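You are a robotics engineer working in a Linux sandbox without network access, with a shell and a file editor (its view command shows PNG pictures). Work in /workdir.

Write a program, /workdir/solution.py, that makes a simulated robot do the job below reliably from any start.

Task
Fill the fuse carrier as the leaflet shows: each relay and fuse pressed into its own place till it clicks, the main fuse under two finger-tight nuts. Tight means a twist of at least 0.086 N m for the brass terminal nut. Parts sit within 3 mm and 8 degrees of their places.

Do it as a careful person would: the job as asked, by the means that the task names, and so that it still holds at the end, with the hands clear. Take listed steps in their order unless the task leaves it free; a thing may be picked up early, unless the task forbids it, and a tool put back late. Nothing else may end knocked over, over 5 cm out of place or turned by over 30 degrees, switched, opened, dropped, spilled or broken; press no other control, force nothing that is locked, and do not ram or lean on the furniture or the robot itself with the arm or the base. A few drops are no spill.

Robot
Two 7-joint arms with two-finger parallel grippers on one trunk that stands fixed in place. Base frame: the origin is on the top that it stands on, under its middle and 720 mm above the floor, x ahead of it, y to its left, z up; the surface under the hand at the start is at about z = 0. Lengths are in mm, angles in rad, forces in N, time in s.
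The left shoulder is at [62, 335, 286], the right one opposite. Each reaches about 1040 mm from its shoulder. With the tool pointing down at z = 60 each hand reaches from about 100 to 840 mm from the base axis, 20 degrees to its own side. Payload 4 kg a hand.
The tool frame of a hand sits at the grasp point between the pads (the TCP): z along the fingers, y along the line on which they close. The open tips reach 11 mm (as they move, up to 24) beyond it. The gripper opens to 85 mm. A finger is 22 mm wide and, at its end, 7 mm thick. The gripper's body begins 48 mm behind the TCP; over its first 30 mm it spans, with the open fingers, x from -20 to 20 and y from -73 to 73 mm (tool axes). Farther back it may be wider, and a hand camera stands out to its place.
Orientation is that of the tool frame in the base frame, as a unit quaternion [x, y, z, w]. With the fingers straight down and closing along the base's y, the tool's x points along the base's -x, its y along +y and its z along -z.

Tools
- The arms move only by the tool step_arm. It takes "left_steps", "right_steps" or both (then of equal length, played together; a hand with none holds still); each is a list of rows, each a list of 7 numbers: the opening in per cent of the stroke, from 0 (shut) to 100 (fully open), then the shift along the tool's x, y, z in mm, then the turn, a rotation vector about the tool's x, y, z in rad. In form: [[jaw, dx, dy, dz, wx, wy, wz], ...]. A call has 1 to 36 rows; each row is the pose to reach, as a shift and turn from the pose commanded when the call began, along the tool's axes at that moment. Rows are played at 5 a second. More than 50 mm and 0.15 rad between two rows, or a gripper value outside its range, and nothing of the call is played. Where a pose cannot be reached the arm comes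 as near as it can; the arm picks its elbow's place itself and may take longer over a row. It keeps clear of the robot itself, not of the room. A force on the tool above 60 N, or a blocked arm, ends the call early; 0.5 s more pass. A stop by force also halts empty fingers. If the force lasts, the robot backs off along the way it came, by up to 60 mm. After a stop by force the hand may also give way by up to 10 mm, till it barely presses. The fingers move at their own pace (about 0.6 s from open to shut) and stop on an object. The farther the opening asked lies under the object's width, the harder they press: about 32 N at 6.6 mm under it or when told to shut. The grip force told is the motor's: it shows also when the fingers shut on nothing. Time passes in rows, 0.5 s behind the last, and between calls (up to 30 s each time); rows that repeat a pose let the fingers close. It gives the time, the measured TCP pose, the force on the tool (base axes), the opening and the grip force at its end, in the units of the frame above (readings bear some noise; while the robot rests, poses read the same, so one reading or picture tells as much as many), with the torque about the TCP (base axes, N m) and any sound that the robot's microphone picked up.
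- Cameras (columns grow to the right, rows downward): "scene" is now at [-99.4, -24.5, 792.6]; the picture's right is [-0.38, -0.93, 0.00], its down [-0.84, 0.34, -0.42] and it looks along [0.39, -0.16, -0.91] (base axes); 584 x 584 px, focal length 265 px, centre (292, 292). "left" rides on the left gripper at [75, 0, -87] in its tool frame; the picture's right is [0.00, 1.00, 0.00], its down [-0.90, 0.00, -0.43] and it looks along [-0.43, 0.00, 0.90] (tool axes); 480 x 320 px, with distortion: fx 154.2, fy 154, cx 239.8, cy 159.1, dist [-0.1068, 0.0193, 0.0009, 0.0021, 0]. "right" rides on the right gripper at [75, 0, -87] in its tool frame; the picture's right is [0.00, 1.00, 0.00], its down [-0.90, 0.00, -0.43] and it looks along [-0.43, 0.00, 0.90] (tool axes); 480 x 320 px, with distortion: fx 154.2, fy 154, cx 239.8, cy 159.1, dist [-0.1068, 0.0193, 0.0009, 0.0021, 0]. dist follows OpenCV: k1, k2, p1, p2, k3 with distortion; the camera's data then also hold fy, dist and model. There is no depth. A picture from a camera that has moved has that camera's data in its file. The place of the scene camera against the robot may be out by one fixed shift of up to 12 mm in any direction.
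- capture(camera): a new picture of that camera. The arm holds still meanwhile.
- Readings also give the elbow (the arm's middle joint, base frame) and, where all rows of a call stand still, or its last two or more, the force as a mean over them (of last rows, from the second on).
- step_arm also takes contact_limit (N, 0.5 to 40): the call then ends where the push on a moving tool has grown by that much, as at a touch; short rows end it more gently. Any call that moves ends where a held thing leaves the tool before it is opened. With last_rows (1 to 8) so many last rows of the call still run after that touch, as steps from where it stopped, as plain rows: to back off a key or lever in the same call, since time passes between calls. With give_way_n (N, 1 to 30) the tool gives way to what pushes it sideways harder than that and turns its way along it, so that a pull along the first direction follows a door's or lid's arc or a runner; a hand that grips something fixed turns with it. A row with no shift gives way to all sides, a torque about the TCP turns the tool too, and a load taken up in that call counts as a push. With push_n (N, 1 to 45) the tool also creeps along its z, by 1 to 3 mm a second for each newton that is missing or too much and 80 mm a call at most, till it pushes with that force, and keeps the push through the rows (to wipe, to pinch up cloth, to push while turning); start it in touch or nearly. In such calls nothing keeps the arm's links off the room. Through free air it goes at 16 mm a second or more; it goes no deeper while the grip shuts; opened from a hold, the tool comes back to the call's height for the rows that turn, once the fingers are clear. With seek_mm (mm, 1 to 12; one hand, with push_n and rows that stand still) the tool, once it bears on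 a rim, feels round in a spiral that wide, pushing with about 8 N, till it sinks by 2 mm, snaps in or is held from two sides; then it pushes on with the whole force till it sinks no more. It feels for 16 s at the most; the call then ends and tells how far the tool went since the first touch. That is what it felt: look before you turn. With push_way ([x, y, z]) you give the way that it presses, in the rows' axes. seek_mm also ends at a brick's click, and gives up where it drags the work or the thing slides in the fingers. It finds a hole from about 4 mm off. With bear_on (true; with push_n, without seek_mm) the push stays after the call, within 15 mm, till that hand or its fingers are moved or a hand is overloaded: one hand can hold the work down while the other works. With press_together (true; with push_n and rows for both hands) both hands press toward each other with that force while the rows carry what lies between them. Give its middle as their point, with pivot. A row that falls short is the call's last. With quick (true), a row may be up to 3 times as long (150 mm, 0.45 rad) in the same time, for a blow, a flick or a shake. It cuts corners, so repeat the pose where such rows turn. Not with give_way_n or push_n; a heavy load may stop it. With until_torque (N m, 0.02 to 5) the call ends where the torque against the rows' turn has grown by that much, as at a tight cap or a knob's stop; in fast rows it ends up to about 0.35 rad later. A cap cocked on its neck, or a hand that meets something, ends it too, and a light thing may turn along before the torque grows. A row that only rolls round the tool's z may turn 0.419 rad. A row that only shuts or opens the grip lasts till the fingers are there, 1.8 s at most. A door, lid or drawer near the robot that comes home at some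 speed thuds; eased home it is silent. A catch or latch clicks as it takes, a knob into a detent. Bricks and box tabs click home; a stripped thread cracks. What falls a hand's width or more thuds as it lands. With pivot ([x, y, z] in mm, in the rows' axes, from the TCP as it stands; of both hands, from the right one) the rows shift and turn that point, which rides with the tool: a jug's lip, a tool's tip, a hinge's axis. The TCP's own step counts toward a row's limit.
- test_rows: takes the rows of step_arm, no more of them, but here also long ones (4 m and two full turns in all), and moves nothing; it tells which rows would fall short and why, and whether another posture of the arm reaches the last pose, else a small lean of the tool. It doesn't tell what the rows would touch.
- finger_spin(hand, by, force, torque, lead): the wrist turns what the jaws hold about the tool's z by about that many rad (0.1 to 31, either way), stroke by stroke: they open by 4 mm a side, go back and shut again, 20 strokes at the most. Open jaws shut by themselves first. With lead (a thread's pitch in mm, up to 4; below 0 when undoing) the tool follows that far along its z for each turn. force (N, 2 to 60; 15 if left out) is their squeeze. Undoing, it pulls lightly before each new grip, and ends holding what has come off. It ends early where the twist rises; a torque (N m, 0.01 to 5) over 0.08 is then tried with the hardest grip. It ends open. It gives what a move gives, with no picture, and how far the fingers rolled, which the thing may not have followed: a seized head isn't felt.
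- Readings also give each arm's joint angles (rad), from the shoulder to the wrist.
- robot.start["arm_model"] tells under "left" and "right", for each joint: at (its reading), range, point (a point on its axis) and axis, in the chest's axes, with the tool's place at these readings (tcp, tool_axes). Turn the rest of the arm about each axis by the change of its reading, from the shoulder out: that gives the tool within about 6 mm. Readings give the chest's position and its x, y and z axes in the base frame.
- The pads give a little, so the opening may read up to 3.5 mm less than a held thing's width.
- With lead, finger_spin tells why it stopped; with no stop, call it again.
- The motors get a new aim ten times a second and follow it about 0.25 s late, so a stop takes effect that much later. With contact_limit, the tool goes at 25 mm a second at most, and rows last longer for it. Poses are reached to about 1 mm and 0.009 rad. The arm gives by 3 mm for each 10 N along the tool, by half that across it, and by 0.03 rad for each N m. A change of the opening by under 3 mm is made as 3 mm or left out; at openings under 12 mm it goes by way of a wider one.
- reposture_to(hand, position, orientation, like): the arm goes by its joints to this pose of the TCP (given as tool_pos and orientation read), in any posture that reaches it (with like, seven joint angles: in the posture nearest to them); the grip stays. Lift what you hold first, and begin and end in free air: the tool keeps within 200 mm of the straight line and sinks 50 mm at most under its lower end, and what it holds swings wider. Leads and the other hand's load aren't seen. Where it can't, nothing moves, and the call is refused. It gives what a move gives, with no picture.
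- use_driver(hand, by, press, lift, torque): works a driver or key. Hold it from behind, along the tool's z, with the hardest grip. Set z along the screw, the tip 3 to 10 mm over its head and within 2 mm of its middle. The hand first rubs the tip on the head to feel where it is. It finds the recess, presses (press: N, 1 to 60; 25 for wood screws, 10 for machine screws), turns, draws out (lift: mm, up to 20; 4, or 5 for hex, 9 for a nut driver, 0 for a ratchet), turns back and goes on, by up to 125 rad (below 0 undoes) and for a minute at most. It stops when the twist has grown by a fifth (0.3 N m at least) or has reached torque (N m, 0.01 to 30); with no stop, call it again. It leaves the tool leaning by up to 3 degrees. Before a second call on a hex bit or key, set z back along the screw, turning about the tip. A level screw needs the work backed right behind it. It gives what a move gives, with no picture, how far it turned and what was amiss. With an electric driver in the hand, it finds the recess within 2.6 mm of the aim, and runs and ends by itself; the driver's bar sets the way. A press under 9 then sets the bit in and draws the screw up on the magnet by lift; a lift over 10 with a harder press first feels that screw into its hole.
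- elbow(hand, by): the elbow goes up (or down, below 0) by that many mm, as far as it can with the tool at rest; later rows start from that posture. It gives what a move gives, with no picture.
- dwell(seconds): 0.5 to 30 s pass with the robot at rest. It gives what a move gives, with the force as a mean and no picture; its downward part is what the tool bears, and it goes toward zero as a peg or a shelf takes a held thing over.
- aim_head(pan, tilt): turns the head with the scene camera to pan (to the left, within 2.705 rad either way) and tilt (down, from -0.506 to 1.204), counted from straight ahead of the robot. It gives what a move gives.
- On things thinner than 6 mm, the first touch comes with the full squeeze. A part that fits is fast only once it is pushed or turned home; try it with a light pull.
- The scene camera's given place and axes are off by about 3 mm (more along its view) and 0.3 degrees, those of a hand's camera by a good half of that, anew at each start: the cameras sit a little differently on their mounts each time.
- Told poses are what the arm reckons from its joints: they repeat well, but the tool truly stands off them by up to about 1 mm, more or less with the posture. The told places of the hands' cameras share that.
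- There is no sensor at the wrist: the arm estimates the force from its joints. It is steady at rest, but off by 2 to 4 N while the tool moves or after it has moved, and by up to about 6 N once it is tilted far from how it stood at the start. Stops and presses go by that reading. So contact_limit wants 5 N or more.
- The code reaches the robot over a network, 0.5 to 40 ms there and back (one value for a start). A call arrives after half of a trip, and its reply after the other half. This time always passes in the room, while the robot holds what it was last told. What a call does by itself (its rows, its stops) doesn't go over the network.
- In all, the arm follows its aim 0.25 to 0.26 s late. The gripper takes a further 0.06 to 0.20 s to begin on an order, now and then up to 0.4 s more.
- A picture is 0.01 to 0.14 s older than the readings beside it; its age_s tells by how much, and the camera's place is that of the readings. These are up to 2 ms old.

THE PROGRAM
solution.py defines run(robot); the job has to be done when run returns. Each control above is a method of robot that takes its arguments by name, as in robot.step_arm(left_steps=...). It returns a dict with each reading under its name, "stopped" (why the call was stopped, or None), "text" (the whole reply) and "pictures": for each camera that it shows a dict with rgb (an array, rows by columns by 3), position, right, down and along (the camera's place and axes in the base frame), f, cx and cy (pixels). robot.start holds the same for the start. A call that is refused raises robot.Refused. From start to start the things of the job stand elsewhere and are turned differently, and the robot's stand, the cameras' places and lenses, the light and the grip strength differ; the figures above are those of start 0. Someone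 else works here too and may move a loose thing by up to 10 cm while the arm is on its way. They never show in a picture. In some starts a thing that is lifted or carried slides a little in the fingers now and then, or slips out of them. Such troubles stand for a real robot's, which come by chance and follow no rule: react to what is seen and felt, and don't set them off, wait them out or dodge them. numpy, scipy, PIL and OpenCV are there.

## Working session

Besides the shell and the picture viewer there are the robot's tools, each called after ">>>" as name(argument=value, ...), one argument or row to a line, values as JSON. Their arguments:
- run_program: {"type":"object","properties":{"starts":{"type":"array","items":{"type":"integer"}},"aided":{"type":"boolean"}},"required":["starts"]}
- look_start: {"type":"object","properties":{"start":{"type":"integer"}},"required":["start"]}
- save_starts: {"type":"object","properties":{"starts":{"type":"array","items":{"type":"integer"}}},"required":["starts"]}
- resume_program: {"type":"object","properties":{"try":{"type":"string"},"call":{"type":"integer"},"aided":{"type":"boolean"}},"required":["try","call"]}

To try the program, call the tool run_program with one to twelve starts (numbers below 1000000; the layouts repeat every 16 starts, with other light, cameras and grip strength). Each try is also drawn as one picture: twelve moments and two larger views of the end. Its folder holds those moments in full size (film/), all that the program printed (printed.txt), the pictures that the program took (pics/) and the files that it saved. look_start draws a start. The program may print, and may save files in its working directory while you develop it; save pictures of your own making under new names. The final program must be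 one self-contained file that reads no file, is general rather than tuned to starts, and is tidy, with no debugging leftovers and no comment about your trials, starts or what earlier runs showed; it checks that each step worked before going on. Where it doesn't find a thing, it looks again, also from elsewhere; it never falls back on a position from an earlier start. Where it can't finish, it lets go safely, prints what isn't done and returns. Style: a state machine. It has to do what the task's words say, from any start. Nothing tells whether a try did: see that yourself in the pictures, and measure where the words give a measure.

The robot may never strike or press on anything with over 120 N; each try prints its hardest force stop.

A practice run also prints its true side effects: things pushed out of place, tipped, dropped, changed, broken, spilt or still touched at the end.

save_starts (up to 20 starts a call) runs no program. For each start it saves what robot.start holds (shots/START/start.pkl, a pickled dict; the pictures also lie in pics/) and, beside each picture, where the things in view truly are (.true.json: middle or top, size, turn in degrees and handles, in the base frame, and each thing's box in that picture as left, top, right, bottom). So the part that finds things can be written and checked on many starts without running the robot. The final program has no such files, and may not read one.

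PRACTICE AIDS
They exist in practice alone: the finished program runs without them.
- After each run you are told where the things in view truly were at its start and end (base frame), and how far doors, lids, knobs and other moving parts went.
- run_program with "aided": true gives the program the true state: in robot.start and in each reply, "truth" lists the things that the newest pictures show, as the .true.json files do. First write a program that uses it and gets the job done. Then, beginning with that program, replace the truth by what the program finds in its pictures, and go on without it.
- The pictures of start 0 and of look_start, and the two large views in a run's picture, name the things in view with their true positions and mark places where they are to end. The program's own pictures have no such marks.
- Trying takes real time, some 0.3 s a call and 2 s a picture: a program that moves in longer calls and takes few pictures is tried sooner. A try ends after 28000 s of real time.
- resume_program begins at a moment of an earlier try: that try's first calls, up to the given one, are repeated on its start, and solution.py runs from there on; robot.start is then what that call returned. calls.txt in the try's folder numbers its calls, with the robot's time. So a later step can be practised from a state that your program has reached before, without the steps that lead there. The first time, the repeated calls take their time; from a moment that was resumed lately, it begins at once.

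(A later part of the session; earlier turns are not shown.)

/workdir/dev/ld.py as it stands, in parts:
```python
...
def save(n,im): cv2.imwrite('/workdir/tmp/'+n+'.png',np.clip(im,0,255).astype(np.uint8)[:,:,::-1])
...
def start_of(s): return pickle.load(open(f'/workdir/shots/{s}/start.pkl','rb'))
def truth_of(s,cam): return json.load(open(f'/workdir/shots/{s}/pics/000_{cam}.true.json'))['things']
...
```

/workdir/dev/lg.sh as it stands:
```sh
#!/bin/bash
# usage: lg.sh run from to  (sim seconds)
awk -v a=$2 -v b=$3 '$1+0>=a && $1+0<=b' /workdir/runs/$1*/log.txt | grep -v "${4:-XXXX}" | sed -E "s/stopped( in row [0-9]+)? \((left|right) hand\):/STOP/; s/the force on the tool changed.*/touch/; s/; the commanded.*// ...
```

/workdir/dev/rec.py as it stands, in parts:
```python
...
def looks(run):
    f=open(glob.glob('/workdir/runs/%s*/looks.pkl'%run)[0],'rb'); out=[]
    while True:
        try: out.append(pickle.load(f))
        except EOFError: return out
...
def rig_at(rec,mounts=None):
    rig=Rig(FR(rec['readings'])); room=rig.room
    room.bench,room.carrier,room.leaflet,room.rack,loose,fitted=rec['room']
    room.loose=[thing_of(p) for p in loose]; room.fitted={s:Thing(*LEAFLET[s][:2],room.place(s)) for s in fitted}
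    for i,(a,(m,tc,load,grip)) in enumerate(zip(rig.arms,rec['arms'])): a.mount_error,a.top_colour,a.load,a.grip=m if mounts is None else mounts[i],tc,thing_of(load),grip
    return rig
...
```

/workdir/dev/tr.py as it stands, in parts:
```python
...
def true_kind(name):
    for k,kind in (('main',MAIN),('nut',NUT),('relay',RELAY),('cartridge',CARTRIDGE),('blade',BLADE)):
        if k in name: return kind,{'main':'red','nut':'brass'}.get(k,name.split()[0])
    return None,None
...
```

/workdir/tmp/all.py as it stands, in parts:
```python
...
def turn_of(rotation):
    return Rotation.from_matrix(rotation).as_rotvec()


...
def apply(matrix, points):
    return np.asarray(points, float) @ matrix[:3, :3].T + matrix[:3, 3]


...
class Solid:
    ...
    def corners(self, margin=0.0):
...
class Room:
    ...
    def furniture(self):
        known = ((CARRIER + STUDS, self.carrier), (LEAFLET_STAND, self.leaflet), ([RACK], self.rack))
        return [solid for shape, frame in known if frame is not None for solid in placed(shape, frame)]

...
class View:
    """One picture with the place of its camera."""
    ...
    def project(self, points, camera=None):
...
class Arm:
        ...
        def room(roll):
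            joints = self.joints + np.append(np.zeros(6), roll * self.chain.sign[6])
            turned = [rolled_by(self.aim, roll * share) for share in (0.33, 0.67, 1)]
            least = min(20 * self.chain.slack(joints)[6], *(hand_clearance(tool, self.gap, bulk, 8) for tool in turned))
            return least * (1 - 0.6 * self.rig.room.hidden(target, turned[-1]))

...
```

```bash
cd /workdir && W=130 dev/lg.sh 018_start28 290 375 'look\|carrier\|STATE' | cut -d' ' -f1,3- | head -50; sed -n 1,324p src/50_plan.py
```

```text
 #138 s l 2 [191.8 -327.5 81.6] gap 13.2 F [-0.8 -0.2 -1.1] j7 -0.88
 #139 s l 9 [191.4 -330.5 80.9] gap 13.2 F [-1.9 -1.2 -1.3] j7 -1.24
 #140 s l 2 [191.9 -327.5 80.6] gap 13.2 F [-0.2 -1.8 0.6] j7 -0.88
 #141 s l 9 [191.5 -330.7 80.6] gap 12.9 F [-0.2 1.1 0.2] j7 -1.24
 #142 s l 2 [192.3 -327.9 80.7] gap 12.9 F [-0.4 -1.1 -1.3] j7 -0.88
 #143 s l 9 [190.7 -330.6 80.1] gap 13.2 F [0.8 -2.9 -0.6] j7 -1.24
 #144 s l 2 [191.6 -327.7 80. ] gap 13.2 F [1. -3.8 -3.7] j7 -0.89
 #145 s l 9 [190.9 -330.9 82.2] gap 13.2 F [0.7 -3.1 -1.6] j7 -1.24
 #146 s l 2 [191.8 -327.4 82.4] gap 13.2 F [-0.5 0.7 2.2] j7 -0.89
 #147 s l 9 [191. -331. 79.8] gap 14.1 F [0.4 -1.3 -0.4] j7 -1.24
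 #148 s l 2 [191.2 -327.3 79.7] gap 14.7 F [-1.1 0.2 1.1] j7 -0.89
 #149 s l 9 [189. -330.8 80.5] gap 14.1 F [-3.7 -1.6 0.7] j7 -1.24
 #150 s l 2 [182.3 -321.8 77.3] gap 0.0 F [-1.9 0.9 0.4] j7 -0.88 STOP the held thing left the tool
 TROUBLE the stroke was stopped: STOP the held thing left the tool
 #151 s l 2 [182.4 -321.8 78.4] gap 8.1 F [-1. -0.2 -1.1] j7 -0.88
 #152 s l 5 [189.4 -331.1 101.3] gap 8.1 F [-0.1 0.2 -3. ] j7 -1.35
 #153 s l 4 [190.5 -331.3 164.5] gap 8.1 F [0.4 -1.5 -1.1] j7 -1.35
 #154 R l 0 [190.5 -330.8 163.9] gap 8.1 F [0.2 -1.4 -1.2] j7 -1.35
 #155 s l 3 [190.5 -330.8 163.9] gap 22.8 F [0.3 -1.5 -1.2] j7 -1.35
 #157 s l 3 [190.4 -330.4 100.6] gap 22.8 F [0.1 -0.3 0.3] j7 -1.35
 #158 s l 6 cl10 [190.8 -327.7 79.8] gap 22.8 F [-1.4 0.7 1.6] j7 -0.88
 #159 s l 9 [189.4 -330.7 79.8] gap 14.1 F [-1.6 -2.1 0.2] j7 -1.24
 #160 s l 2 [182.7 -321.5 77. ] gap 0.0 F [-0.9 1.3 1. ] j7 -0.88 STOP the held thing left the tool
 TROUBLE the stroke was stopped: STOP the held thing left the tool
 #161 s l 2 [182.2 -322. 77.7] gap 8.1 F [-1. 1.1 0.1] j7 -0.88
 #162 s l 5 [189.4 -331.1 101.5] gap 8.1 F [-0.7 0.1 -1.5] j7 -1.34
 #163 s l 4 [190.2 -331.4 164.4] gap 8.1 F [0.1 0.9 -0.6] j7 -1.35
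 #164 R l 0 [190. -331.2 163.9] gap 8.1 F [0.2 1. -0.7] j7 -1.35
 #165 s l 3 [190. -331.2 163.9] gap 22.8 F [0.2 1. -0.7] j7 -1.35
 #167 s l 3 [189.7 -331.4 100.5] gap 22.8 F [1. -0.7 0.3] j7 -1.34
 #168 s l 6 cl10 [191. -328.2 80.1] gap 22.8 F [-0.4 -0.4 0.2] j7 -0.88
 #169 s l 9 [189.1 -330.9 80.1] gap 14.1 F [-1.6 0.5 3. ] j7 -1.24
 #170 s l 2 [181.6 -323.3 77.1] gap 0.0 F [-1.8 1.4 0.5] j7 -0.87 STOP the held thing left the tool
 TROUBLE the stroke was stopped: STOP the held thing left the tool
 #171 s l 2 [181.7 -323.3 77. ] gap 8.1 F [-1. 0.3 -0.4] j7 -0.87
 #172 s l 5 [190.6 -331.1 101.5] gap 8.1 F [-1.3 0.9 -0.9] j7 -1.34
 #173 s l 4 [190.1 -331.5 163.8] gap 8.1 F [0.6 0.7 -1.4] j7 -1.34
 #174 R l 0 [190. -331.4 163.4] gap 8.1 F [0.5 0.6 -1.4] j7 -1.34
 #175 s l 3 [190.1 -331.4 163.3] gap 22.8 F [-0.1 0.4 -1. ] j7 -1.34
 #177 s l 3 [190.3 -330.1 100.3] gap 22.8 F [0.9 0.5 -1.3] j7 -1.33
 #178 s l 6 cl10 [191.2 -327.5 79.3] gap 22.8 F [0.3 -1. 2.3] j7 -0.87
 #179 s l 9 [189.5 -330.7 80.1] gap 14.1 F [-1.1 -2.4 -0.4] j7 -1.24
 #180 s l 2 [181.9 -323. 77.1] gap 0.0 F [-1.3 2.3 1.5] j7 -0.87 STOP the held thing left the tool
 TROUBLE the stroke was stopped: STOP the held thing left the tool
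 #181 s l 2 [182.4 -323.5 78. ] gap 8.1 F [-0.3 3.5 0.8] j7 -0.87
 #182 s l 5 [190.2 -331.4 100.5] gap 8.1 F [-0.2 0. -0.4] j7 -1.34
 #183 s l 4 [190.5 -331. 164.5] gap 8.1 F [-0.5 -0.5 -1. ] j7 -1.35
 #184 R l 0 [190.7 -331.3 163.3] gap 8.1 F [-0.5 -0.5 -0.6] j7 -1.34
 #185 s l 3 [190.7 -331.3 163.3] gap 22.8 F [-0.5 -0.5 -0.6] j7 -1.34
 #187 s l 3 [190.4 -330.8 100.2] gap 22.8 F [-1.1 -0.9 -2.1] j7 -1.34
# ---------------------------------------------------------------- choosing grasps and places

STAND_OFF = 70.0
HOVER = 85.0
OVER_RIM = 22.0
THREAD_LENGTH = 8.9         # from where a nut sits when it is set on, to home
STROKE = 1.0
STRAIGHT_DOWN = [(Z * STAND_OFF,)]
HAND_OVER_COST = 3.0
PARK_COST = 16.0


class Grasp:
    """A pose of the tool in a part's frame. A rough one only serves to get the part out into the open."""

    def __init__(self, tool, width, cost=0.0, rough=False, margin=1.0):
        self.tool, self.width, self.cost, self.rough = tool, width, cost, rough
        self.margin = margin        # the room that the hand wants with it
        self.lean = math.acos(np.clip(-tool[2, 2], -1, 1))
        self.may_seat = self.lean < 0.5 and not rough


@functools.lru_cache(maxsize=None)
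def grasps_of(kind):
    """The grasps with the pads flat on two sides of a part's body, the firmest first."""
    middle, half = (kind.low + kind.high) / 2, (kind.high - kind.low) / 2
    grasps = []
    for along, across in itertools.permutations(range(3), 2):
        if np.ptp(kind.corners[:, across]) > 2 * half[across] + 1:
            continue
        aside, width = 3 - along - across, 2 * half[across]
        face = np.stack(np.meshgrid(*[np.arange(0.5 - h, h) if i != across else [0] for i, h in enumerate(half)]), -1)
        face = middle + face.reshape(-1, 3)
        deepest = min(2 * half[along] - (3.5 if kind is NUT else 1.7), 21)
        depths = [deepest] + [depth for depth in (14, 10.5, 8, 6, 4.3) if depth < deepest - 1.2]
        for sign, flip, depth, lean, slide in itertools.product(
                (1, -1), (1, -1), depths, (0, 0.1, -0.1, 0.26, -0.26, 0.46, -0.46, 0.68, -0.68),
                (0, 4, -4, 8, -8, 12, -12, 15, -15)):
            approach, closing = sign * np.eye(3)[along], flip * np.eye(3)[across]
            rotation = np.array([np.cross(closing, approach), closing, approach]).T @ spins(lean, 1)
            tip = middle + approach * (depth - half[along] - PAD_HALF * abs(math.sin(lean))) + slide * np.eye(3)[aside]
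            local = (face - tip) @ rotation
            area = np.count_nonzero((np.abs(local[:, 0]) < PAD_HALF) & (local[:, 2] < 0))
            if area >= 50:
                cost = 1.2 * math.log(460 / area) + 2.5 * abs(lean) + 0.03 * abs(slide)
                grasps.append(Grasp(pose(tip - tip_reach(width) * rotation[:, 2], rotation), width, cost))
    return sorted(grasps, key=lambda grasp: grasp.cost)


def rough_grasps(thing):
    """Grasps from above at any turn, across whatever corners of the part lie between the pads."""
    corners = [solid.corners() for solid in thing.solids()]
    shares = np.linspace(0, 1, 8)[:, None, None, None]
    points = np.vstack([(c[:, None] + shares * (c - c[:, None])).reshape(-1, 3) for c in corners])
    grasps = []
    for yaw, lean, slide, lift in itertools.product(np.arange(24) * math.pi / 12, (0, 0.3, -0.3), (0, 6, -6, 12, -12),
                                                    (1.7, 4.5, 7.7)):
        frame = pose((*thing.middle[:2], points[:, 2].min() + lift), turn(Z * yaw) @ DOWN) @ pose(X * slide)
        frame = moved(frame @ pose(rotation=spins(lean, 1)), Z * PAD_HALF * abs(math.sin(lean)))
        local = apply(inverse(frame), points)
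        local = local[(np.abs(local[:, 0]) < PAD_HALF) & (local[:, 2] < -1.5)]
        if len(local) < 20:
            continue
        low, high = local[:, 1].min(), local[:, 1].max()
        skew = abs(local[local[:, 1] < low + 1, 0].mean() - local[local[:, 1] > high - 1, 0].mean()) / (high - low + 1)
        if 7 < high - low < 72 and skew < 0.5:
            tool = frame @ pose((0, (low + high) / 2, -tip_reach(high - low)))
            cost = 3 + 3 * skew + 2.5 * abs(lean) + 0.06 * abs(slide) + 0.2 * lift
            grasps.append(Grasp(inverse(thing.frame) @ tool, high - low, cost, rough=True))
    return sorted(grasps, key=lambda grasp: grasp.cost)


@functools.lru_cache(maxsize=50000)
def hands_fit(a, b):
    """Whether two hands leave each other room on one part, while either is open."""
    return all(hand_clearance(inverse(one.tool) @ two.tool, two.width + 10, hand_bulk(round(one.width)))
               > 1.2 + a.margin for one, two in ((a, b), (b, a)))


def overhead_posture(arm, room):
    """A posture with the hand over the carrier's sockets, in which it can roll all the way round."""
    bulk, options = Bulk(room.solids()), []
    for x, y, z in itertools.product((0, 50), (20, -40, 80), (110, 150)):
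        station = arm.station([pose(apply(room.carrier, (x, y, z)), DOWN)], bulk)
        if station:
            postures = station.postures[:, 0] * [1, 1, 1, 1, 1, 1, 0]
            costs = arm.discomfort(postures) + travel_cost(postures[:, :6], arm.joints[:6])
            options.append((costs.min() + (x + abs(y - 20) + z) / 60, postures[costs.argmin()]))
    if not options:
        raise Trouble(f"the {arm.hand} hand doesn't reach over the carrier")
    return min(options, key=lambda option: option[0])[1]


def swing_of(tool, stud, height):
    """The five poses of a stroke about a stud, from the pose in the middle of a stroke on a nut that is home."""
    return [moved(twisted(pose(stud), Z * angle) @ moved(tool, -stud), Z * height)
            for angle in np.linspace(STROKE / 2, -STROKE / 2, 5)]


class Move:
    """A planned use of one arm: its grasp, the part's frame, the station, how wide it opens there, and the cost."""

    def __init__(self, grasp, frame, station, opening, cost):
        self.grasp, self.frame, self.station, self.opening, self.cost = grasp, frame, station, opening, cost
        self.arm, self.tool = station.arm, frame @ grasp.tool


class Planner:
    """Plans how one step's part gets from where it is to its place."""

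    def __init__(self, rig, step):
        self.rig, self.room, self.step, self.kind = rig, rig.room, step, LEAFLET[step][0]
        self.fixed = Bulk(self.room.bounds() + self.room.fixtures())
        self.round_place = Bulk(self.fixed.solids + self.room.fitted_solids()).near(self.room.place(step)[:3, 3], 260)
        self.seatings = {}
        self.shunned = []

    def shun(self, arm, tool):
        """Notes an arm's pose that didn't work out."""
        self.shunned.append((arm, tool))
        self.seatings.clear()

    def dislike(self, arm, tool):
        return sum(1.5 for other, bad in self.shunned
                   if other is arm and apart(bad, tool)[0] < 25 and apart(bad, tool)[1] < 0.3)

    def entry(self, arm, grasp, frame, ways, bulk, plays):
        """The move that brings a grasp down to a frame, or None.

        It takes the first of some ways in that the arm can go, each a list of offsets, and the widest play that fits.
        """
        tool = frame @ grasp.tool
        for play in plays:
            room = hand_clearance(tool, grasp.width + play, bulk)
            if room > grasp.margin:
                break
        else:
            return None
        for way in ways:
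            poses = [moved(tool, offset) for offset in way] + [tool]
            station = arm.station(poses, self.fixed)
            if station and all(hand_clearance(passed, grasp.width + play, bulk) > grasp.margin
                               for passed in (poses[0], moved(tool, Z * 12), moved(tool, Z * 30))):
                break
        else:
            return None
        cost = 0.1 * (plays[0] - play) + 0.3 * max(1.7 - room, 0) + self.dislike(arm, tool)
        return Move(grasp, frame, station, grasp.width + play, cost)

    def ways_in(self, arm):
        """The ways down to the place: from straight above, or from a little aside."""
        inward = unit((arm.chain.shoulder - self.room.place(self.step)[:3, 3]) * (1, 1, 0))
        return [(Z * HOVER + shift, Z * OVER_RIM) for shift in (0, 35 * inward, 25 * X)]

    def seating(self, arm, grasp):
        """The best move that puts the part home with a grasp, or None. A nut only goes onto its stud."""
        if not grasp.may_seat:
            return None
        if (arm, grasp) not in self.seatings:
            place, moves = moved(self.room.place(self.step), Z * THREAD_LENGTH * (self.kind is NUT)), []
            for k in range(self.kind.symmetry):
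                frame = rolled_by(place, 2 * math.pi * k / self.kind.symmetry)
                move = self.entry(arm, grasp, frame, self.ways_in(arm), self.round_place, (9, 6, 3.5))
                if move:
                    move.cost += 0.8 * k * (self.kind is not NUT) + 4 * grasp.lean + min(move.station.costs.min(), 4)
                    moves.append(move)
            self.seatings[arm, grasp] = min(moves, key=lambda move: move.cost, default=None)
        return self.seatings[arm, grasp]

    def wrenching(self):
        """The best move that turns a nut, or None. The pads grip it with their edges, clear of the main fuse's body."""
        place, moves = self.room.place(self.step), []
        outward = X * np.sign(LEAFLET[self.step][2])
        for arm, yaw, lean in itertools.product(self.rig.arms, (0, math.pi), (0, 0.1, -0.1, 0.2, -0.2)):
            rotation = turn(Y * lean) @ turn(Z * yaw) @ DOWN
            grasp = Grasp(backed(pose(turn(Y * lean) @ outward * 6.5 - 0.5 * Z, rotation), tip_reach(NUT_WIDTH)), NUT_WIDTH)
            swing = swing_of(place @ grasp.tool, place[:3, 3], 0)
            for way in self.ways_in(arm):
                poses = [moved(swing[2], offset) for offset in way] + [swing[0], swing[2], swing[4]]
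                station = arm.station(poses, self.fixed)
                if station and min(hand_clearance(tool, NUT_WIDTH + 8, self.round_place) for tool in poses) > 0:
                    cost = station.cost() + 8 * abs(lean) + self.dislike(arm, swing[2])
                    moves.append(Move(grasp, place, station, NUT_WIDTH + 8, cost))
                    break
        return min(moves, key=lambda move: move.cost, default=None)

    def takers(self, arm):
        """The arm's ways to put the part home, the best first."""
        if arm not in self.seatings:
            grasps = [grasp for grasp in grasps_of(self.kind) if grasp.lean < 0.3]
            moves = filter(None, (self.seating(arm, grasp) for grasp in grasps[:500]))
            self.seatings[arm] = sorted(itertools.islice(moves, 80), key=lambda move: move.grasp.cost + move.cost)
        return self.seatings[arm]

    def take_overs(self, giver, grasp):
        """The other arm's seating moves whose grasps fit beside the giver's, the best first."""
        return (move for move in self.takers(giver.other) if not grasp.rough and hands_fit(grasp, move.grasp))

    def onward(self, arm, grasp):
        """The cost of the rest of the step once an arm holds the part."""
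        seating = self.seating(arm, grasp)
        if seating:
            return seating.cost
        taker = next(self.take_overs(arm, grasp), None)
        return HAND_OVER_COST + taker.grasp.cost + taker.cost if taker else PARK_COST

    def least_onward(self, arm, grasp):
        if grasp.may_seat and self.takers(arm):
            return self.takers(arm)[0].cost - 0.5
        takers = self.takers(arm.other)
        return min(HAND_OVER_COST + takers[0].grasp.cost + takers[0].cost, PARK_COST) if takers else PARK_COST

    def best_pick(self, grasps, frame, bulk):
        best, floors = None, {}
        for grasp, arm in itertools.product(grasps, self.rig.arms):
            if best and grasp.cost + floors.get(arm, 0) + self.least_onward(arm, grasp) > best.cost:
                continue
            move = self.entry(arm, grasp, frame, STRAIGHT_DOWN, bulk, (14, 9, 5))
            if move:
                move.cost += 0.5 * move.station.cost()
                floors[arm] = min(floors.get(arm, np.inf) + 0.01, move.cost)
                move.cost += grasp.cost
                if not best or move.cost + self.least_onward(arm, grasp) < best.cost:
                    move.cost += self.onward(arm, grasp)
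                    best = move if not best or move.cost < best.cost else best
        return best

    def pick(self, thing):
        """The best move that takes up a loose part, its cost being that of the whole step; or None."""
        bulk = Bulk(self.room.solids(but=thing)).near(thing.middle, 260)
        square = [grasp for grasp in grasps_of(self.kind) if thing.frame[2, :3] @ grasp.tool[:3, 2] < -0.7]
        return self.best_pick(square, thing.frame, bulk) or self.best_pick(rough_grasps(thing), thing.frame, bulk)

    def backdrop(self, tool, point):
        """How much bare top lies behind a point as a hand's camera sees it, from 0 to 1."""
        eye = apply(tool, CAMERA_MOUNT[:3, 3])
        if eye[2] < point[2] + 30:
            return 0.0
        behind = eye + (point - eye) * eye[2] / (eye[2] - point[2])
        room = Bulk(self.room.fixtures()).distance(behind[None])[0]
        return float(ramp(room, 20, 90) * self.room.on_bench(behind, 90))

    def meeting(self, giver, held, seating):
        """Stations for a hand-over, one for the giver and one for the taker; or None."""
        taker, random = giver.other, giver.random
        turns = Rotation.random(4000, random_state=random).as_matrix()
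        give, take = turns @ held.tool[:3, 2], turns @ seating.grasp.tool[:3, 2]
        turns = turns[(give[:, 2] < 0.15) & (take[:, 2] < 0.15) & (giver.side * (take - give)[:, 1] > 0.5)]
        furniture, options = Bulk(self.room.fixtures()), []
        for rotation in turns[:220]:
            frame = pose(random.uniform((170, -280, 85), (450, 280, 230)), rotation)
            a, b = frame @ held.tool, frame @ seating.grasp.tool
            giving = giver.station([a, backed(a, STAND_OFF)])
            taking = giving and taker.station([backed(b, STAND_OFF), b])
            if taking:
                taking.costs = taking.costs + seating.station.costs_from(taking.postures[:, 1]).min(axis=1)
                below = furniture.distance(frame[None, :3, 3] * (1, 1, 0))[0]
                sight = sum(self.backdrop(backed(tool, STAND_OFF), frame[:3, 3]) for tool in (a, b))
                cost = frame[2, 3] / 90 + 1.5 * ramp(below, 70, 10) - (1.5 if giver.load.colour in PLAIN else 0.6) * sight
                options.append((cost + giving.cost() + taking.cost(), giving, taking))
        bulk = Bulk(self.room.solids())
        for _, *stations in sorted(options, key=lambda option: option[0])[:60]:
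            giving, taking = (station.only(np.min([station.arm.clearance(joints, bulk) for joints in
                                                   station.postures.transpose(1, 0, 2)], axis=0) > 16)
                              for station in stations)
            if giving and taking:
                giving = giving.only([giving.costs_from(giver.joints).argmin()])
                there = Bulk(giver.solids(giving.postures[0, 0]))
                gone = Bulk(giver.solids(giving.postures[0, 1]))
                taking = taking.only(np.min([taker.clearance(taking.postures[:, k], bulk, LINKS)
                                             for k, bulk in ((0, there), (1, there), (1, gone))], axis=0) > 25)
                if taking and taker.clearance(taking.postures[:, 0], there).max() > 0:
                    return giving, taking
        return None

    def parking(self, arm, grasp):
        """The move that lays the held part on a free spot from which the step can go on, or None."""
        thing = arm.load
        if grasp.rough:
            upright = thing.frame[:3, :3]
        else:
            up = max(np.vstack([np.eye(3), -np.eye(3)]), key=lambda axis: -axis @ grasp.tool[:3, 2])
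            upright = turn_onto(up, Z)
        bulk = Bulk(self.room.solids())
        spots = level_grid(pose(), np.arange(140, 500, 30.0), np.arange(-330, 331, 30.0)).reshape(-1, 3)
        room = Bulk(self.room.solids()[1:]).distance(spots + 12 * Z)
        rank = np.abs(spots[:, 1]) / 100 + np.abs(spots[:, 0] - 280) / 150 + np.maximum(75 - room, 0) / 10
        options = []
        for spot, yaw in itertools.product(spots[np.argsort(rank)[:8]], np.arange(8) * math.pi / 4):
            frame = pose(spot, turn(Z * yaw) @ upright)
            tips = apply(frame @ grasp.tool, hand_skin(round(grasp.width))[0])
            frame = moved(frame, Z * max(0.3 - apply(frame, thing.kind.corners)[:, 2].min(), 1.5 - tips[:, 2].min()))
            move = self.entry(arm, grasp, frame, STRAIGHT_DOWN, bulk.near(spot, 260), (12,))
            if move:
                options.append((move.cost + 0.5 * move.station.cost() + 0.1 * len(options) ** 0.5, move))
        moves = [move for _, move in sorted(options, key=lambda option: option[0])]
        for move in moves[:6] if not grasp.rough else ():
            thing.frame = move.frame
            again = self.pick(thing)
            if again and again.cost < PARK_COST:
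                return move
        return moves[0] if moves else None

    def lookout(self, target, distance, whim=0.0):
        """A station from which a hand's camera looks down on a target, or None; with whim not always the best."""
        bulk, options, random = Bulk(self.room.solids()), [], self.rig.arms[0].random
        for arm, yaw, (slant, heading) in itertools.product(
                self.rig.arms, np.arange(8) * math.pi / 4 + random.uniform(0, 0.8),
                ((0.3, 0), (0.0, 0), (0.4, 1.4), (0.4, -1.4), (0.55, 0))):
            ray = turn(Z * (yaw + heading)) @ (math.sin(slant), 0, -math.cos(slant))
            rotation = turn(Z * yaw) @ DOWN
            rotation = turn(0.6 * turn_of(turn_onto(rotation @ (-0.3, 0, 0.954), ray))) @ rotation
            tool = pose(target - distance * ray - rotation @ CAMERA_MOUNT[:3, 3], rotation)
            station = min(tool[0, 3], apply(tool, -Z * arm.chain.hand)[0]) > 50 and arm.station([tool])
            if station:
                cost = station.cost() + 6 * self.room.hidden(target, tool) + slant + self.dislike(arm, tool)
                options.append((cost + random.uniform(0, whim), station))
        for _, station in sorted(options, key=lambda option: option[0]):
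            station = station.only(station.arm.clearance(station.postures[:, 0], bulk) > 10)
            if station:
                return station
        return self.lookout(target, distance + 45, whim) if distance < 330 else None
```

```bash
cd /workdir && W=190 dev/lg.sh 018_start36 1510 1560 'look\|STATE' | head -24; echo; W=190 dev/lg.sh 018_start38 330 900 '#\|STATE find\|carrier' | grep -i 'nut\|TROUB' | head -40; sed -n 1,88p src/25_room.py
```

```text
1510.7 #818 s l 2 [236.4 -262.1 99.6] gap 38.1 F [0. -0.7 -1. ] j7 -2.56
1512.0 #819 s l 4 [237.5 -261.5 162.5] gap 38.1 F [1.6 -2.4 -1. ] j7 -2.59
1525.9 #820 R l 0 [198.1 -406.4 134.7] gap 38.1 F [-0.3 1. -1.5] j7 1.18
1527.4 #821 R l 0 [144.5 -412.3 97.3] gap 38.1 F [0.4 -0.9 -1. ] j7 1.45
1528.9 #822 s l 3 [145. -412.5 97.6] gap 85.2 F [-0.6 -1. -0.4] j7 1.44
1530.5 #824 s l 5 [161.1 -403.8 133.7] gap 85.2 F [0.2 0.7 -1.6] j7 1.44
1530.5 examine yellow blade fuse [130.2 -420.5 4.5] -> yellow blade fuse m0.62 at [129.7 -421.7 4.5] z[0.88, 0.48, 0.0] | err [-0.3 0.3 -0.5] yaw -151.0 tilt 90
1530.5 refused Rure_to reposture_to was refused: it found no way there; nothing moved
1531.8 #827 s l 3 [146.4 -412.1 103.2] gap 85.2 F [-0.9 1. -1.9] j7 1.44 left hand out of reach, approached as far as the arm can: row 2 (row 2: the arm would meet the robots body; short by 
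1533.4 #828 s l 2 [147.1 -412.1 103.6] gap 34.3 F [-1.7 0.6 -2.2] j7 1.44
1536.9 #829 s l 13 cl8 [146.8 -412.3 33.2] gap 34.3 F [-1.3 -0.6 -0.4] j7 1.49
1538.4 #830 s l 3 [147. -412.4 33.7] gap 0.0 F [-0.8 -0.3 0.3] j7 1.49
1539.7 #831 s l 2 [146.9 -412.2 33.5] gap 34.0 F [-1.1 -0.3 -0.9] j7 1.49
1539.7 TROUBLE the fingers shut at 0 mm, not at 29
1541.0 #832 s l 4 [147.1 -412.1 103.8] gap 34.0 F [-0.3 -0.5 -1.5] j7 1.44
1543.2 #833 R l 0 [313.7 -312.6 177.8] gap 34.0 F [0.3 -0.7 0.1] j7 1.46
1545.3 #834 R l 0 [480.5 -184. 174.1] gap 34.0 F [-2.1 0.2 -0.2] j7 1.42
1547.3 #835 R r 0 [284.4 -539.8 147. ] gap 40.0 F [1.5 -1.4 1.3] j7 -2.23
1549.0 #836 R r 0 [166.9 -477.4 81.7] gap 40.0 F [1. -0.7 0.9] j7 -2.54
1550.8 #837 s r 3 [167.8 -477.7 81.7] gap 85.2 F [1.1 -0.5 0.8] j7 -2.54
1553.2 #839 s r 9 [167.5 -477.2 81.7] gap 85.2 F [0.2 -0.6 1.1] j7 -2.01
1553.2 examine yellow blade fuse [129.7 -421.7 4.5] -> yellow blade fuse m1.04 at [130.8 -429. 4.5] z[0.95, 0.33, 0.0] | err [0.8 1. -0.5] yaw -161.0 tilt 90
1553.2 TROUBLE there is no room to take it
1556.9 #841 R r 0 [151.1 -493.8 81.4] gap 85.2 F [0.5 -0.3 2.1] j7 -2.38

 335.9 STATE done brass nut for (-25, -108) step 1 cpu 21
 680.1 + new yellow cartridge fuse m0.84 at [79.5 15.3 13.5] z[0.0, 0.0, 1.0] | brass terminal nut err [-1.5 0.3 7.5] yaw 58.0 tilt 0 WRONG
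 691.5 examine yellow cartridge fuse [79.5 15.3 13.5] -> yellow cartridge fuse m0.74 at [75.1 15.5 6. ] z[-0.99, -0.16, 0.0] | brass terminal nut err [-5.9 0.5 0. ] yaw 58.0 tilt 0 WRONG
 697.4 examine yellow cartridge fuse [75.1 15.5 6. ] -> brass nut m1.00 at [81.2 15.6 5.5] z[0.0, 0.0, 1.0] | err [0.2 0.6 -0.5] yaw 58.0 tilt 0
 713.1 TROUBLE the fingers shut at 0 mm, not at 13
 722.5 examine brass nut [81.2 15.6 5.5] -> brass nut m0.87 at [52.8 18.6 7.3] z[-0.15, -0.17, 0.97] | err [1.8 0.6 1.3] yaw 104.0 tilt 0
 722.5 TROUBLE there is no room to take it
 730.3 examine brass nut [52.8 18.6 7.3] -> None
 880.0 + new brass nut m0.46 at [304.3 -365.1 5.5] z[0.0, 0.0, 1.0] | yellow blade fuse err [-109.7 57.9 0.5] yaw 2.0 tilt 90 WRONG
 880.0 + new brass nut m0.45 at [303.9 -381.3 5.5] z[0.0, 0.0, 1.0] | yellow blade fuse err [-110.1 41.7 0.5] yaw 2.0 tilt 90 WRONG
 880.0 + new brass nut m0.48 at [304.1 -351.1 5.5] z[0.0, 0.0, 1.0] | orange blade fuse err [34.1 -113.1 -0.5] yaw -90.0 tilt 95 WRONG
 880.0 + new brass nut m0.46 at [304.1 -361.4 5.5] z[0.0, 0.0, 1.0] | yellow blade fuse err [-109.9 61.6 0.5] yaw 2.0 tilt 90 WRONG
 888.3 examine brass nut [304.1 -351.1 5.5] -> None
 896.0 examine brass nut [304.3 -365.1 5.5] -> None
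# ---------------------------------------------------------------- what stands and lies about

class Thing:
    """A part that has been seen."""

    def __init__(self, kind, colour, frame, merit=0.0):
        self.kind, self.colour, self.frame = kind, colour, frame
        self.merit = merit          # how well the pictures bear it out, from 0 to 1
        self.weight = 0.0           # the same in pixels
        self.others = ()            # the other sorts that it might be
        self.blur = 0.0             # millimetres to a pixel in the best picture of it
        self.examined = 0           # how often it was seen from close by and from two sides
        self.failures = 0           # tries to take it that came to nothing

    @property
    def middle(self):
        return self.frame[:3, 3]

    @property
    def sort(self):
        return self.kind, self.colour

    @property
    def name(self):
        return f"{self.colour} {self.kind.name}"

    def solids(self):
        return placed(self.kind.solids, self.frame)


class Room:
    """The bench and all that is known to be on it."""

    def __init__(self, shoulders):
        self.columns = [disc(x, y, radius, low, z + high) for x, y, z in shoulders
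                        for radius, low, high in ((50, 0, 0), (62, z - 55, 60))]
        self.bench = None           # lowest and highest x and y
        self.carrier = self.leaflet = self.rack = None
        self.loose = []
        self.fitted = {}

    def furniture(self):
        known = ((CARRIER + STUDS, self.carrier), (LEAFLET_STAND, self.leaflet), ([RACK], self.rack))
        return [solid for shape, frame in known if frame is not None for solid in placed(shape, frame)]

    def fixtures(self):
        return POST + self.columns + self.furniture()

    def bounds(self):
        """The top, and walls round the bench's far edge and its sides."""
        if self.leaflet is None:
            return [block(0, 0, 3000, 3000, -500, 0), block(1000, 0, 500, 3000, 0, 280)]
        (_, right), (far, left) = self.bench
        return [block(0, 0, 3000, 3000, -500, 0), block(far + 500, 0, 500, 3000, 0, 2000),
                block(0, right - 500, 3000, 500, 0, 2000), block(0, left + 500, 3000, 500, 0, 2000)]

    def fitted_solids(self):
        return [solid for thing in self.fitted.values() for solid in thing.solids()]

    def solids(self, but=None):
        loose = [solid for thing in self.loose if thing is not but for solid in thing.solids()]
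        return self.bounds() + self.fixtures() + self.fitted_solids() + loose

    def wanted(self):
        """The sorts of the parts that aren't home yet."""
        return list(dict.fromkeys(line[:2] for step, line in enumerate(LEAFLET) if step not in self.fitted))

    def place(self, step):
        """The frame of a step's part when it is home."""
        kind, _, x, y = LEAFLET[step]
        return self.carrier @ pose((x, y, kind.seat))

    def hidden(self, target, tool):
        """How far the fixtures stand between a hand's camera and a part at a point, from 0 to 1."""
        eye = apply(tool, CAMERA_MOUNT[:3, 3])
        line = np.linspace(target + 30 * unit(eye - target), eye, 30)
        return float(ramp(Bulk(self.fixtures()).distance(line).min(), 14, 4))

    def on_bench(self, points, margin):
        flat = np.asarray(points)[..., :2]
        return ((flat > self.bench[0] + margin) & (flat < self.bench[1] - margin)).all(axis=-1)

    def tops(self):
        """The raised level faces that a part may lie on: their frames and half sizes."""
        faces = ((self.carrier, HOUSING.half[:2]), (self.rack, RACK.half[:2]))
        return [(frame, half) for frame, half in faces if frame is not None]
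```

```bash
cd /workdir && W=170 dev/lg.sh 018_start38 697 731 'STATE' | head -24; W=200 dev/lg.sh 018_start38 2400 3190 | grep -B4 -A3 'TROUBLE the right arm did' | head -24
```

```text
 697.4 #397 s r 7 [105.8 76.1 82.6] gap 85.3 F [0.2 1.7 0.8] j7 -1.97
 697.4 #398 look 79 right
 697.4 examine yellow cartridge fuse [75.1 15.5 6. ] -> brass nut m1.00 at [81.2 15.6 5.5] z[0.0, 0.0, 1.0] | err [0.2 0.6 -0.5] yaw 58.0 tilt 0
 703.6 #399 R r 0 [127. 102.5 122.8] gap 85.3 F [-0.1 1.4 0.7] j7 -1.70
 705.6 #400 R r 0 [100.2 15.5 98.4] gap 85.3 F [-1. 1.2 1.2] j7 -1.25
 707.1 #401 s r 2 [100.3 15.7 98.1] gap 26.9 F [-0.3 0.8 1. ] j7 -1.24
 710.7 #402 s r 13 cl8 [100.1 15.6 28.5] gap 26.9 F [-0.3 1.2 0.4] j7 -1.23
 712.0 #403 s r 3 [100.1 15.5 28.4] gap 0.0 F [-0.2 0.9 0.2] j7 -1.23
 713.1 #404 s r 2 [100. 15.5 28.4] gap 26.9 F [-0.1 1.2 0.1] j7 -1.23
 713.1 TROUBLE the fingers shut at 0 mm, not at 13
 714.4 #405 s r 4 [100.7 15.5 98.4] gap 26.9 F [-0.2 1. 0.1] j7 -1.25
 716.6 #406 R r 0 [140.7 87.2 131.4] gap 26.9 F [0.6 1.4 0.3] j7 -1.77
 718.8 #407 R r 0 [105.3 78.9 82.8] gap 26.9 F [0.3 1.3 -0.5] j7 -2.25
 720.5 #408 s r 3 [105.5 78.9 82.8] gap 85.3 F [0.1 1.3 -0.6] j7 -2.25
 720.5 #409 look 80 right
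 722.5 #410 s r 7 [105.4 79. 82.4] gap 85.3 F [-0.4 3.1 0. ] j7 -1.92
 722.5 #411 look 81 right
 722.5 examine brass nut [81.2 15.6 5.5] -> brass nut m0.87 at [52.8 18.6 7.3] z[-0.15, -0.17, 0.97] | err [1.8 0.6 1.3] yaw 104.0 tilt 0
 722.5 TROUBLE there is no room to take it
 727.2 #412 R r 0 [80.9 79.8 84. ] gap 85.3 F [0.5 0.7 0.4] j7 -2.25
 728.3 #413 s r 3 [80.5 80. 84.2] gap 85.3 F [0.4 0.7 0.4] j7 -2.25
 728.3 #414 look 82 right
 730.3 #415 s r 7 [80.3 80.1 84.4] gap 85.3 F [0.9 1.8 -0.3] j7 -2.58
 730.3 #416 look 83 right
2641.7 #1505 R r 0 [355.2 64.8 179.7] gap 85.3 F [0.1 1.2 0. ] j7 -0.01
2643.8 #1506 R r 0 [445.9 -171.4 144. ] gap 85.3 F [1.9 1. 0.4] j7 -0.52
2645.9 #1507 R r 0 [516.7 -321. 107.2] gap 85.3 F [0.2 1.1 0.2] j7 -0.84
2648.0 #1508 R r 0 [592.7 -300.5 131.6] gap 85.3 F [-3.9 -0.8 3.9] j7 -1.03 stops so far: 1 STOP the arm was blocked (hand on something outside)
2648.0 TROUBLE the right arm didnt get there: STOP the arm was blocked (hand on something outside)
2648.0 STATE recover step 2 cpu 220
2648.0 STATE find brass nut for (25, -108) step 2 cpu 220
2653.4 #1509 R l 0 [658.3 511.1 264.5] gap 85.3 F [-2.1 1.5 2.2] j7 2.41 stops so far: 1
--
2729.6 #1548 R r 0 [52.7 -180.5 134.8] gap 85.3 F [1.1 0.8 0. ] j7 0.17 stops so far: 1
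2731.9 #1549 R r 0 [376.1 -79. 211.4] gap 85.3 F [1. 0.2 1.6] j7 0.57 stops so far: 1
2734.4 #1550 R r 0 [599.9 -299. 218.6] gap 85.3 F [0.1 0.8 0.8] j7 0.90 stops so far: 1
2736.5 #1551 R r 0 [656.7 -371.3 140.2] gap 85.7 F [-0.8 0.4 2.7] j7 1.43 stops so far: 2, the hardest at 62 N STOP the force on the tool passed its limit at 62 N (the readings are from after the stop
2736.5 TROUBLE the right arm didnt get there: STOP the force on the tool passed its limit at 62 N (the readings are from after the stop)
2736.5 STATE recover step 2 cpu 225
2736.5 STATE find brass nut for (25, -108) step 2 cpu 225
2739.3 #1552 R r 0 [434.4 -505.1 323.8] gap 85.3 F [1.4 1. -0.4] j7 1.43 stops so far: 2, the hardest at 62 N
```

```bash
cd /workdir && cat > dev/w1.py <<'E'
exec(open('/workdir/dev/rec.py').read())
L=looks('018_start38'); r=L[10]; b,c,l,rk,_,_=r['room']; print(b,c[:3,3],l[:3,3],np.degrees(turn_of(l[:3,:3])),rk[:3,3])
seen={}
for r in L:
    for t in r['truth']:
        if not true_kind(t['name'])[0]: seen[t['name']]=t
for t in seen.values(): print({k:v for k,v in t.items() if k in('name','centre','size','yaw','tilt')})
st=start_of(6); rig=rig_at(L[10]); v=View(st['pictures']['scene']); im=v.rgb.astype(np.uint8).copy()
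for s in rig.room.furniture():
    cv2.polylines(im,[cv2.convexHull(v.project(s.corners()).round().astype(np.int32))],True,(255,0,255),1)
for p in ((592,-300,131),(656,-371,140)): cv2.circle(im,tuple(v.project(np.array(p,float)).astype(int)),3,(255,0,0),-1)
save('a',cv2.resize(im,None,fx=1.6,fy=1.6))
E
python3 dev/w1.py
```

```text
[[ -54.8 -740.2]
 [ 750.2  599.8]] [273.2 -74.2  42. ] [509.7 -25.2   0. ] [0.  0.  2.1] [ 257.5 -346.1   18. ]
{'name': 'leaflet', 'centre': [611.0, -68.0, 133.0], 'size': [420.0, 193.0, 265.0], 'yaw': -79.0, 'tilt': 0}
```

View /workdir/tmp/a.png

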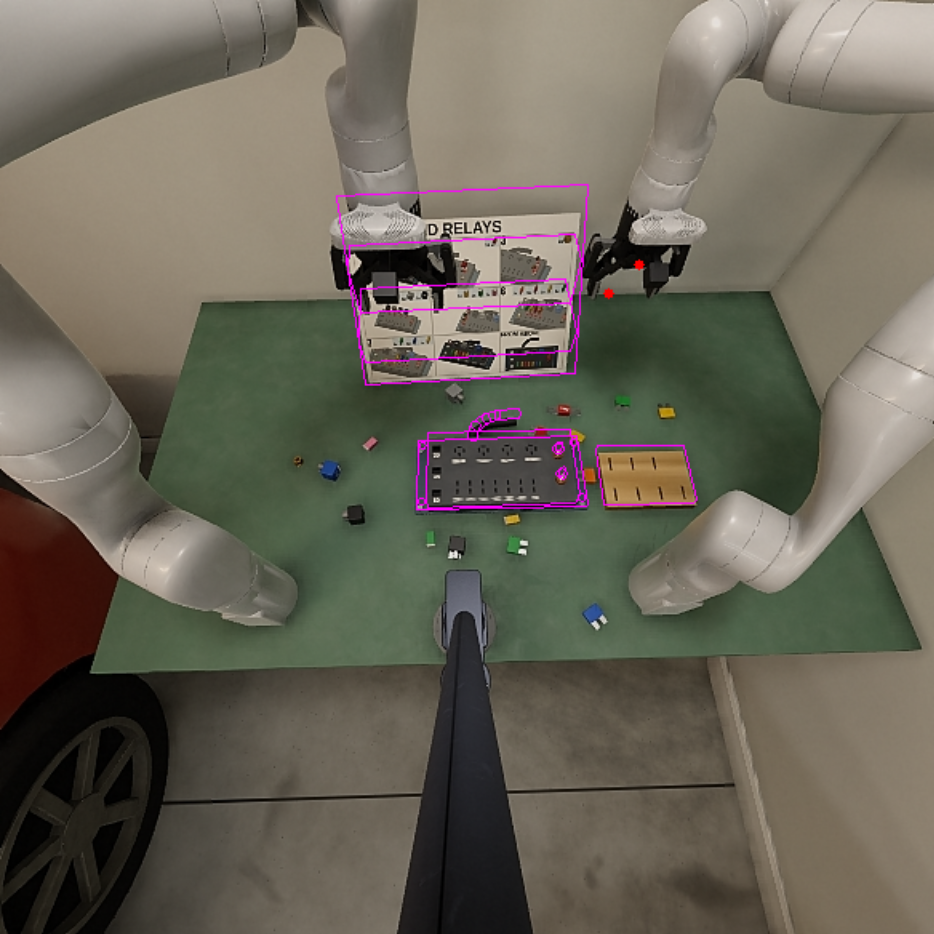

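```bash
cd /workdir && cat > dev/w2.py <<'E'
exec(open('/workdir/dev/rec.py').read())
import sys
for run in sorted(glob.glob('/workdir/runs/01[78]_*')):
    L=looks(run.split('/')[-1]); last={}; out=[]
    for r in L:
        for t in r['truth']:
            if not true_kind(t['name'])[0]:
                k=(*t['centre'],t['yaw'])
                if t['name'] not in last or np.abs(np.subtract(k,last[t['name']])).max()>1: out.append('%s@%.0f %s'%(t['name'][:7],r['readings']['clock'],[round(x) for x in k])); last[t['name']]=k
    l=L[10]['room'][2]; print(run[-11:],'mine',apply(l,(96,0,0))[:2],round(np.degrees(turn_of(l[:3,:3])[2])-90),*out)
E
python3 dev/w2.py
```

```text
017_start16 mine [615.8 -98. ] -87 leaflet@836 [623, -88, 133, -87]
017_start17 mine [556.3  85. ] -87 leaflet@616 [553, 76, 133, -86]
017_start18 mine [ 597.7 -161.1] -92 leaflet@568 [600, -158, 133, -92]
017_start20 mine [ 610.3 -178. ] -93 leaflet@56 [612, -168, 133, -92]
017_start21 mine [ 604.7 -275.3] -84 leaflet@13 [605, -283, 133, -84]
017_start22 mine [608.3 -25. ] -88 leaflet@636 [604, -16, 133, -88]
017_start23 mine [ 539.  -169.8] -88 leaflet@640 [537, -164, 133, -88]
017_start24 mine [616.5 -37.5] -91 leaflet@1213 [619, -36, 133, -91]
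018_start19 mine [568.7  61.7] -85 leaflet@547 [573, 53, 133, -84]
018_start25 mine [593.9  79.9] -96 leaflet@12 [597, 86, 133, -97]
018_start26 mine [597.3  99. ] -94 leaflet@68 [597, 94, 133, -93]
018_start27 mine [509.8  34.4] -88 leaflet@835 [513, 33, 133, -88]
018_start28 mine [ 542.9 -266.8] -92 leaflet@729 [549, -260, 133, -91] leaflet@2156 [551, -259, 133, -91] leaflet@2386 [554, -258, 133, -91] leaflet@2405 [558, -259, 133, -92]
018_start29 mine [572.8  89. ] -93 leaflet@591 [574, 85, 133, -94]
018_start30 mine [ 592.4 -133.9] -92 leaflet@315 [592, -125, 133, -91]
018_start31 mine [576.8 -93.8] -90 leaflet@49 [580, -91, 133, -86]
018_start33 mine [548.7  81.3] -88 leaflet@576 [553, 77, 133, -86]
018_start36 mine [ 612.3 -178.6] -92 leaflet@63 [612, -168, 133, -92]
018_start38 mine [605.6 -21.6] -88 leaflet@20 [604, -16, 133, -88] leaflet@1016 [607, -14, 133, -88] leaflet@2539 [601, -127, 133, -88] leaflet@2712 [654, -122, 133, -90] leaflet@2778 [616, -144, 133, -79] leaflet@2868 [625, -154, 133, -82] leaflet@3042 [611, -68, 133, -79]
018_start40 mine [622.3 -38.8] -92
```

```bash
cd /workdir && cat > dev/w3.py <<'E'
exec(open('/workdir/dev/rec.py').read())
import sys
L=looks(sys.argv[1]); print([(round(r['readings']['clock']),[round(x) for x in t['centre'][:2]]) for r in L for t in r['truth'] if t['name']=='leaflet' and float(sys.argv[2])<r['readings']['clock']<float(sys.argv[3])])
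E
python3 dev/w3.py 018_start38 850 1050;python3 dev/w3.py 018_start38 2380 2560; python3 dev/w3.py 018_start28 2050 2420;  W=150 dev/lg.sh 018_start38 2480 2540 'STATE' | head -40
```

```text
[(1016, [607, -14]), (1040, [607, -14])]
[(2441, [607, -14]), (2447, [607, -14]), (2492, [607, -14]), (2496, [607, -14]), (2500, [607, -14]), (2539, [601, -127]), (2553, [601, -127])]
[(2060, [549, -260]), (2072, [549, -260]), (2084, [549, -260]), (2092, [549, -260]), (2105, [549, -260]), (2156, [551, -259]), (2160, [551, -259]), (2210, [551, -259]), (2237, [551, -259]), (2295, [551, -259]), (2351, [551, -259]), (2386, [554, -258]), (2405, [558, -259]), (2414, [558, -259])]
2481.6 #1416 s l 3 [403.2 -90. 115.6] gap 85.3 F [-1. -0.7 0.4] j7 -1.04
2481.6 #1417 look 302 left
2485.5 #1418 R r 0 [-35.2 -578.6 170.8] gap 85.3 F [-0.3 1.8 0.9] j7 0.57
2486.4 #1419 R r 0 [-10. -572.3 158.8] gap 85.3 F [0.6 1.5 1.3] j7 0.56
2488.6 #1420 R r 0 [148.7 -632.5 145.8] gap 85.3 F [0.2 1.5 0.7] j7 0.55
2489.9 #1421 R r 0 [277.7 -660.9 148.1] gap 85.3 F [-0.4 0.7 0.5] j7 0.52
2491.8 #1422 s r 3 [277.6 -660.9 148. ] gap 85.3 F [-0.2 0.6 0.2] j7 0.52
2491.8 #1423 look 303 right
2494.6 #1424 R l 0 [415.6 271. 106.1] gap 85.3 F [-2.5 -0.8 0.5] j7 -1.19
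2496.4 #1425 s l 3 [415.6 271. 106.1] gap 85.3 F [-2.5 -0.8 0.6] j7 -1.19
2496.4 #1426 look 304 left
2498.9 #1427 R l 0 [406.1 -78.9 115.4] gap 85.3 F [-1.2 1.4 0.1] j7 -0.74
2500.0 #1428 s l 3 [406.3 -78.5 115.6] gap 85.3 F [-1.2 1.4 0. ] j7 -0.74
2500.0 #1429 look 305 left
2502.7 #1430 R l 0 [333.1 -110.3 142.1] gap 85.3 F [-0.5 -0.1 -0.2] j7 -1.34
2505.7 #1431 R l 0 [268.7 -163.9 153.3] gap 85.3 F [0.5 -0.4 2.2] j7 -2.13
2507.8 #1432 R l 0 [50.7 -104.7 106.7] gap 85.3 F [-1.5 -1.4 0.6] j7 -2.51
2508.9 #1433 s l 3 [51.2 -104.9 106.7] gap 85.3 F [-1.5 -1.3 0.6] j7 -2.51
2508.9 #1434 look 306 left
2510.9 #1435 R r 0 [34.5 -609.8 147. ] gap 85.3 F [0.4 1.1 0. ] j7 0.53
2513.0 #1436 R r 0 [-130.9 -566.7 172.3] gap 85.3 F [0.5 1.6 0.5] j7 0.52
2516.1 #1437 R r 0 [-332.4 -348. 262.5] gap 85.3 F [1. 0.8 1.9] j7 0.54
2520.5 #1438 R l 0 [310.8 -201.6 213.4] gap 85.3 F [-2. 1.5 0.6] j7 -1.24
2526.0 #1439 R l 0 [183.4 -294.4 106.3] gap 85.3 F [-2.2 0.2 2.6] j7 0.43
2527.1 #1440 s l 3 [183.5 -294.5 106.4] gap 85.3 F [-2.2 0.3 2.6] j7 0.43
2527.1 #1441 look 307 left
2532.6 #1442 R l 0 [584. 338. 282.2] gap 85.3 F [-0.7 -0.4 3.7] j7 0.43
2533.6 #1443 R l 0 [574.4 378.2 289.5] gap 85.3 F [-1.9 1.1 1.1] j7 0.43
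2533.6 TROUBLE the right arm finds no free way
2537.7 #1444 R l 0 [447.2 -26.7 115.4] gap 85.3 F [-1.3 0.3 0.2] j7 1.36
2538.8 #1445 s l 3 [447.5 -26.4 115.6] gap 85.3 F [-1.2 0.3 0.2] j7 1.36
2538.8 #1446 look 308 left
```

```bash
cd /workdir && sed -n '1440,1447p' runs/018_start38/calls.txt | cut -c1-400; head -c 600 runs/018_start38/calls.txt; ls runs/018_start38/pics | wc -l
```

```text
1440 2527.1 s step_arm
1441 2527.2 s capture
1442 2532.6 s reposture_to
1443 2533.6 s reposture_to
1444 2537.7 s reposture_to
1445 2538.8 s step_arm
1446 2538.8 s capture
1447 2541.0 s reposture_to
1 2.8 s reposture_to
2 3.9 s step_arm
3 3.9 s capture
4 10.7 s reposture_to
5 11.8 s step_arm
6 11.9 s capture
7 18.6 s reposture_to
8 19.7 s step_arm
9 19.8 s capture
10 22.1 s reposture_to
11 24.6 s reposture_to
12 25.8 s step_arm
13 25.8 s capture
14 32.6 s reposture_to
15 33.7 s step_arm
16 33.7 s capture
17 40.5 s reposture_to
18 41.6 s step_arm
19 41.6 s capture
20 50.2 s reposture_to
21 52.9 s reposture_to
22 54.0 s step_arm
23 54.0 s capture
24 56.4 s step_arm
25 56.4 s capture
26 60.5 s reposture_to
27 61.8 s step_arm
28 65.3 s step_arm
29 66.8 s step_arm
30 68.1 s step_arm
31 69.6 s 818
```

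```bash
cd /workdir && cat > dev/w4.py <<'E'
exec(open('/workdir/dev/rec.py').read())
import sys
for run in sorted(glob.glob('/workdir/runs/%s*'%sys.argv[1])):
    L=looks(run.split('/')[-1]); first={}; out=[]
    s=int(run.split('start')[1])%16
    T0=[t for cam in ('scene','left','right') for t in truth_of(s,cam)]
    known=[(t['name'],np.array(t['centre']),t['yaw']) for t in T0]
    for r in L:
        for t in r['truth']:
            c=np.array(t['centre'])
            if c[2]<20 and not any(n==t['name'] and np.linalg.norm(c-p)<6 for n,p,_ in known):
                same=[(np.linalg.norm(c-p),p,y) for n,p,y in known if n==t['name']]
                d,p,y=min(same,key=lambda a:a[0]) if same else (0,c,0)
                if d<130 and d: out.append('%s@%.0f(step %s) d%.0f yaw%+.0f'%(t['name'][:12],r['readings']['clock'],r['step'],d,t['yaw']-y))
                known.append((t['name'],c,t['yaw']))
    print(run[-11:],'; '.join(out)[:420])
E
python3 dev/w4.py 018
```

```text
018_start19 red blade fu@1249(step 12) d68 yaw+250
018_start25 black relay@668(step 3) d89 yaw-21
018_start26 black relay@775(step 5) d9 yaw-25
018_start27 black relay@789(step 5) d66 yaw+48
018_start28 green blade @28(step None) d79 yaw-65; red blade fu@1576(step 12) d7 yaw-169
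018_start29 
018_start30 black relay@631(step 3) d40 yaw-211
018_start31 
018_start33 yellow blade@1409(step 14) d66 yaw-152
018_start36 black relay@656(step 3) d115 yaw-3; yellow blade@1551(step 14) d8 yaw-10
018_start38 brass termin@720(step 2) d30 yaw+46; grey relay@1243(step 4) d6 yaw+283
018_start40 blue blade f@1990(step 15) d107 yaw+5
```

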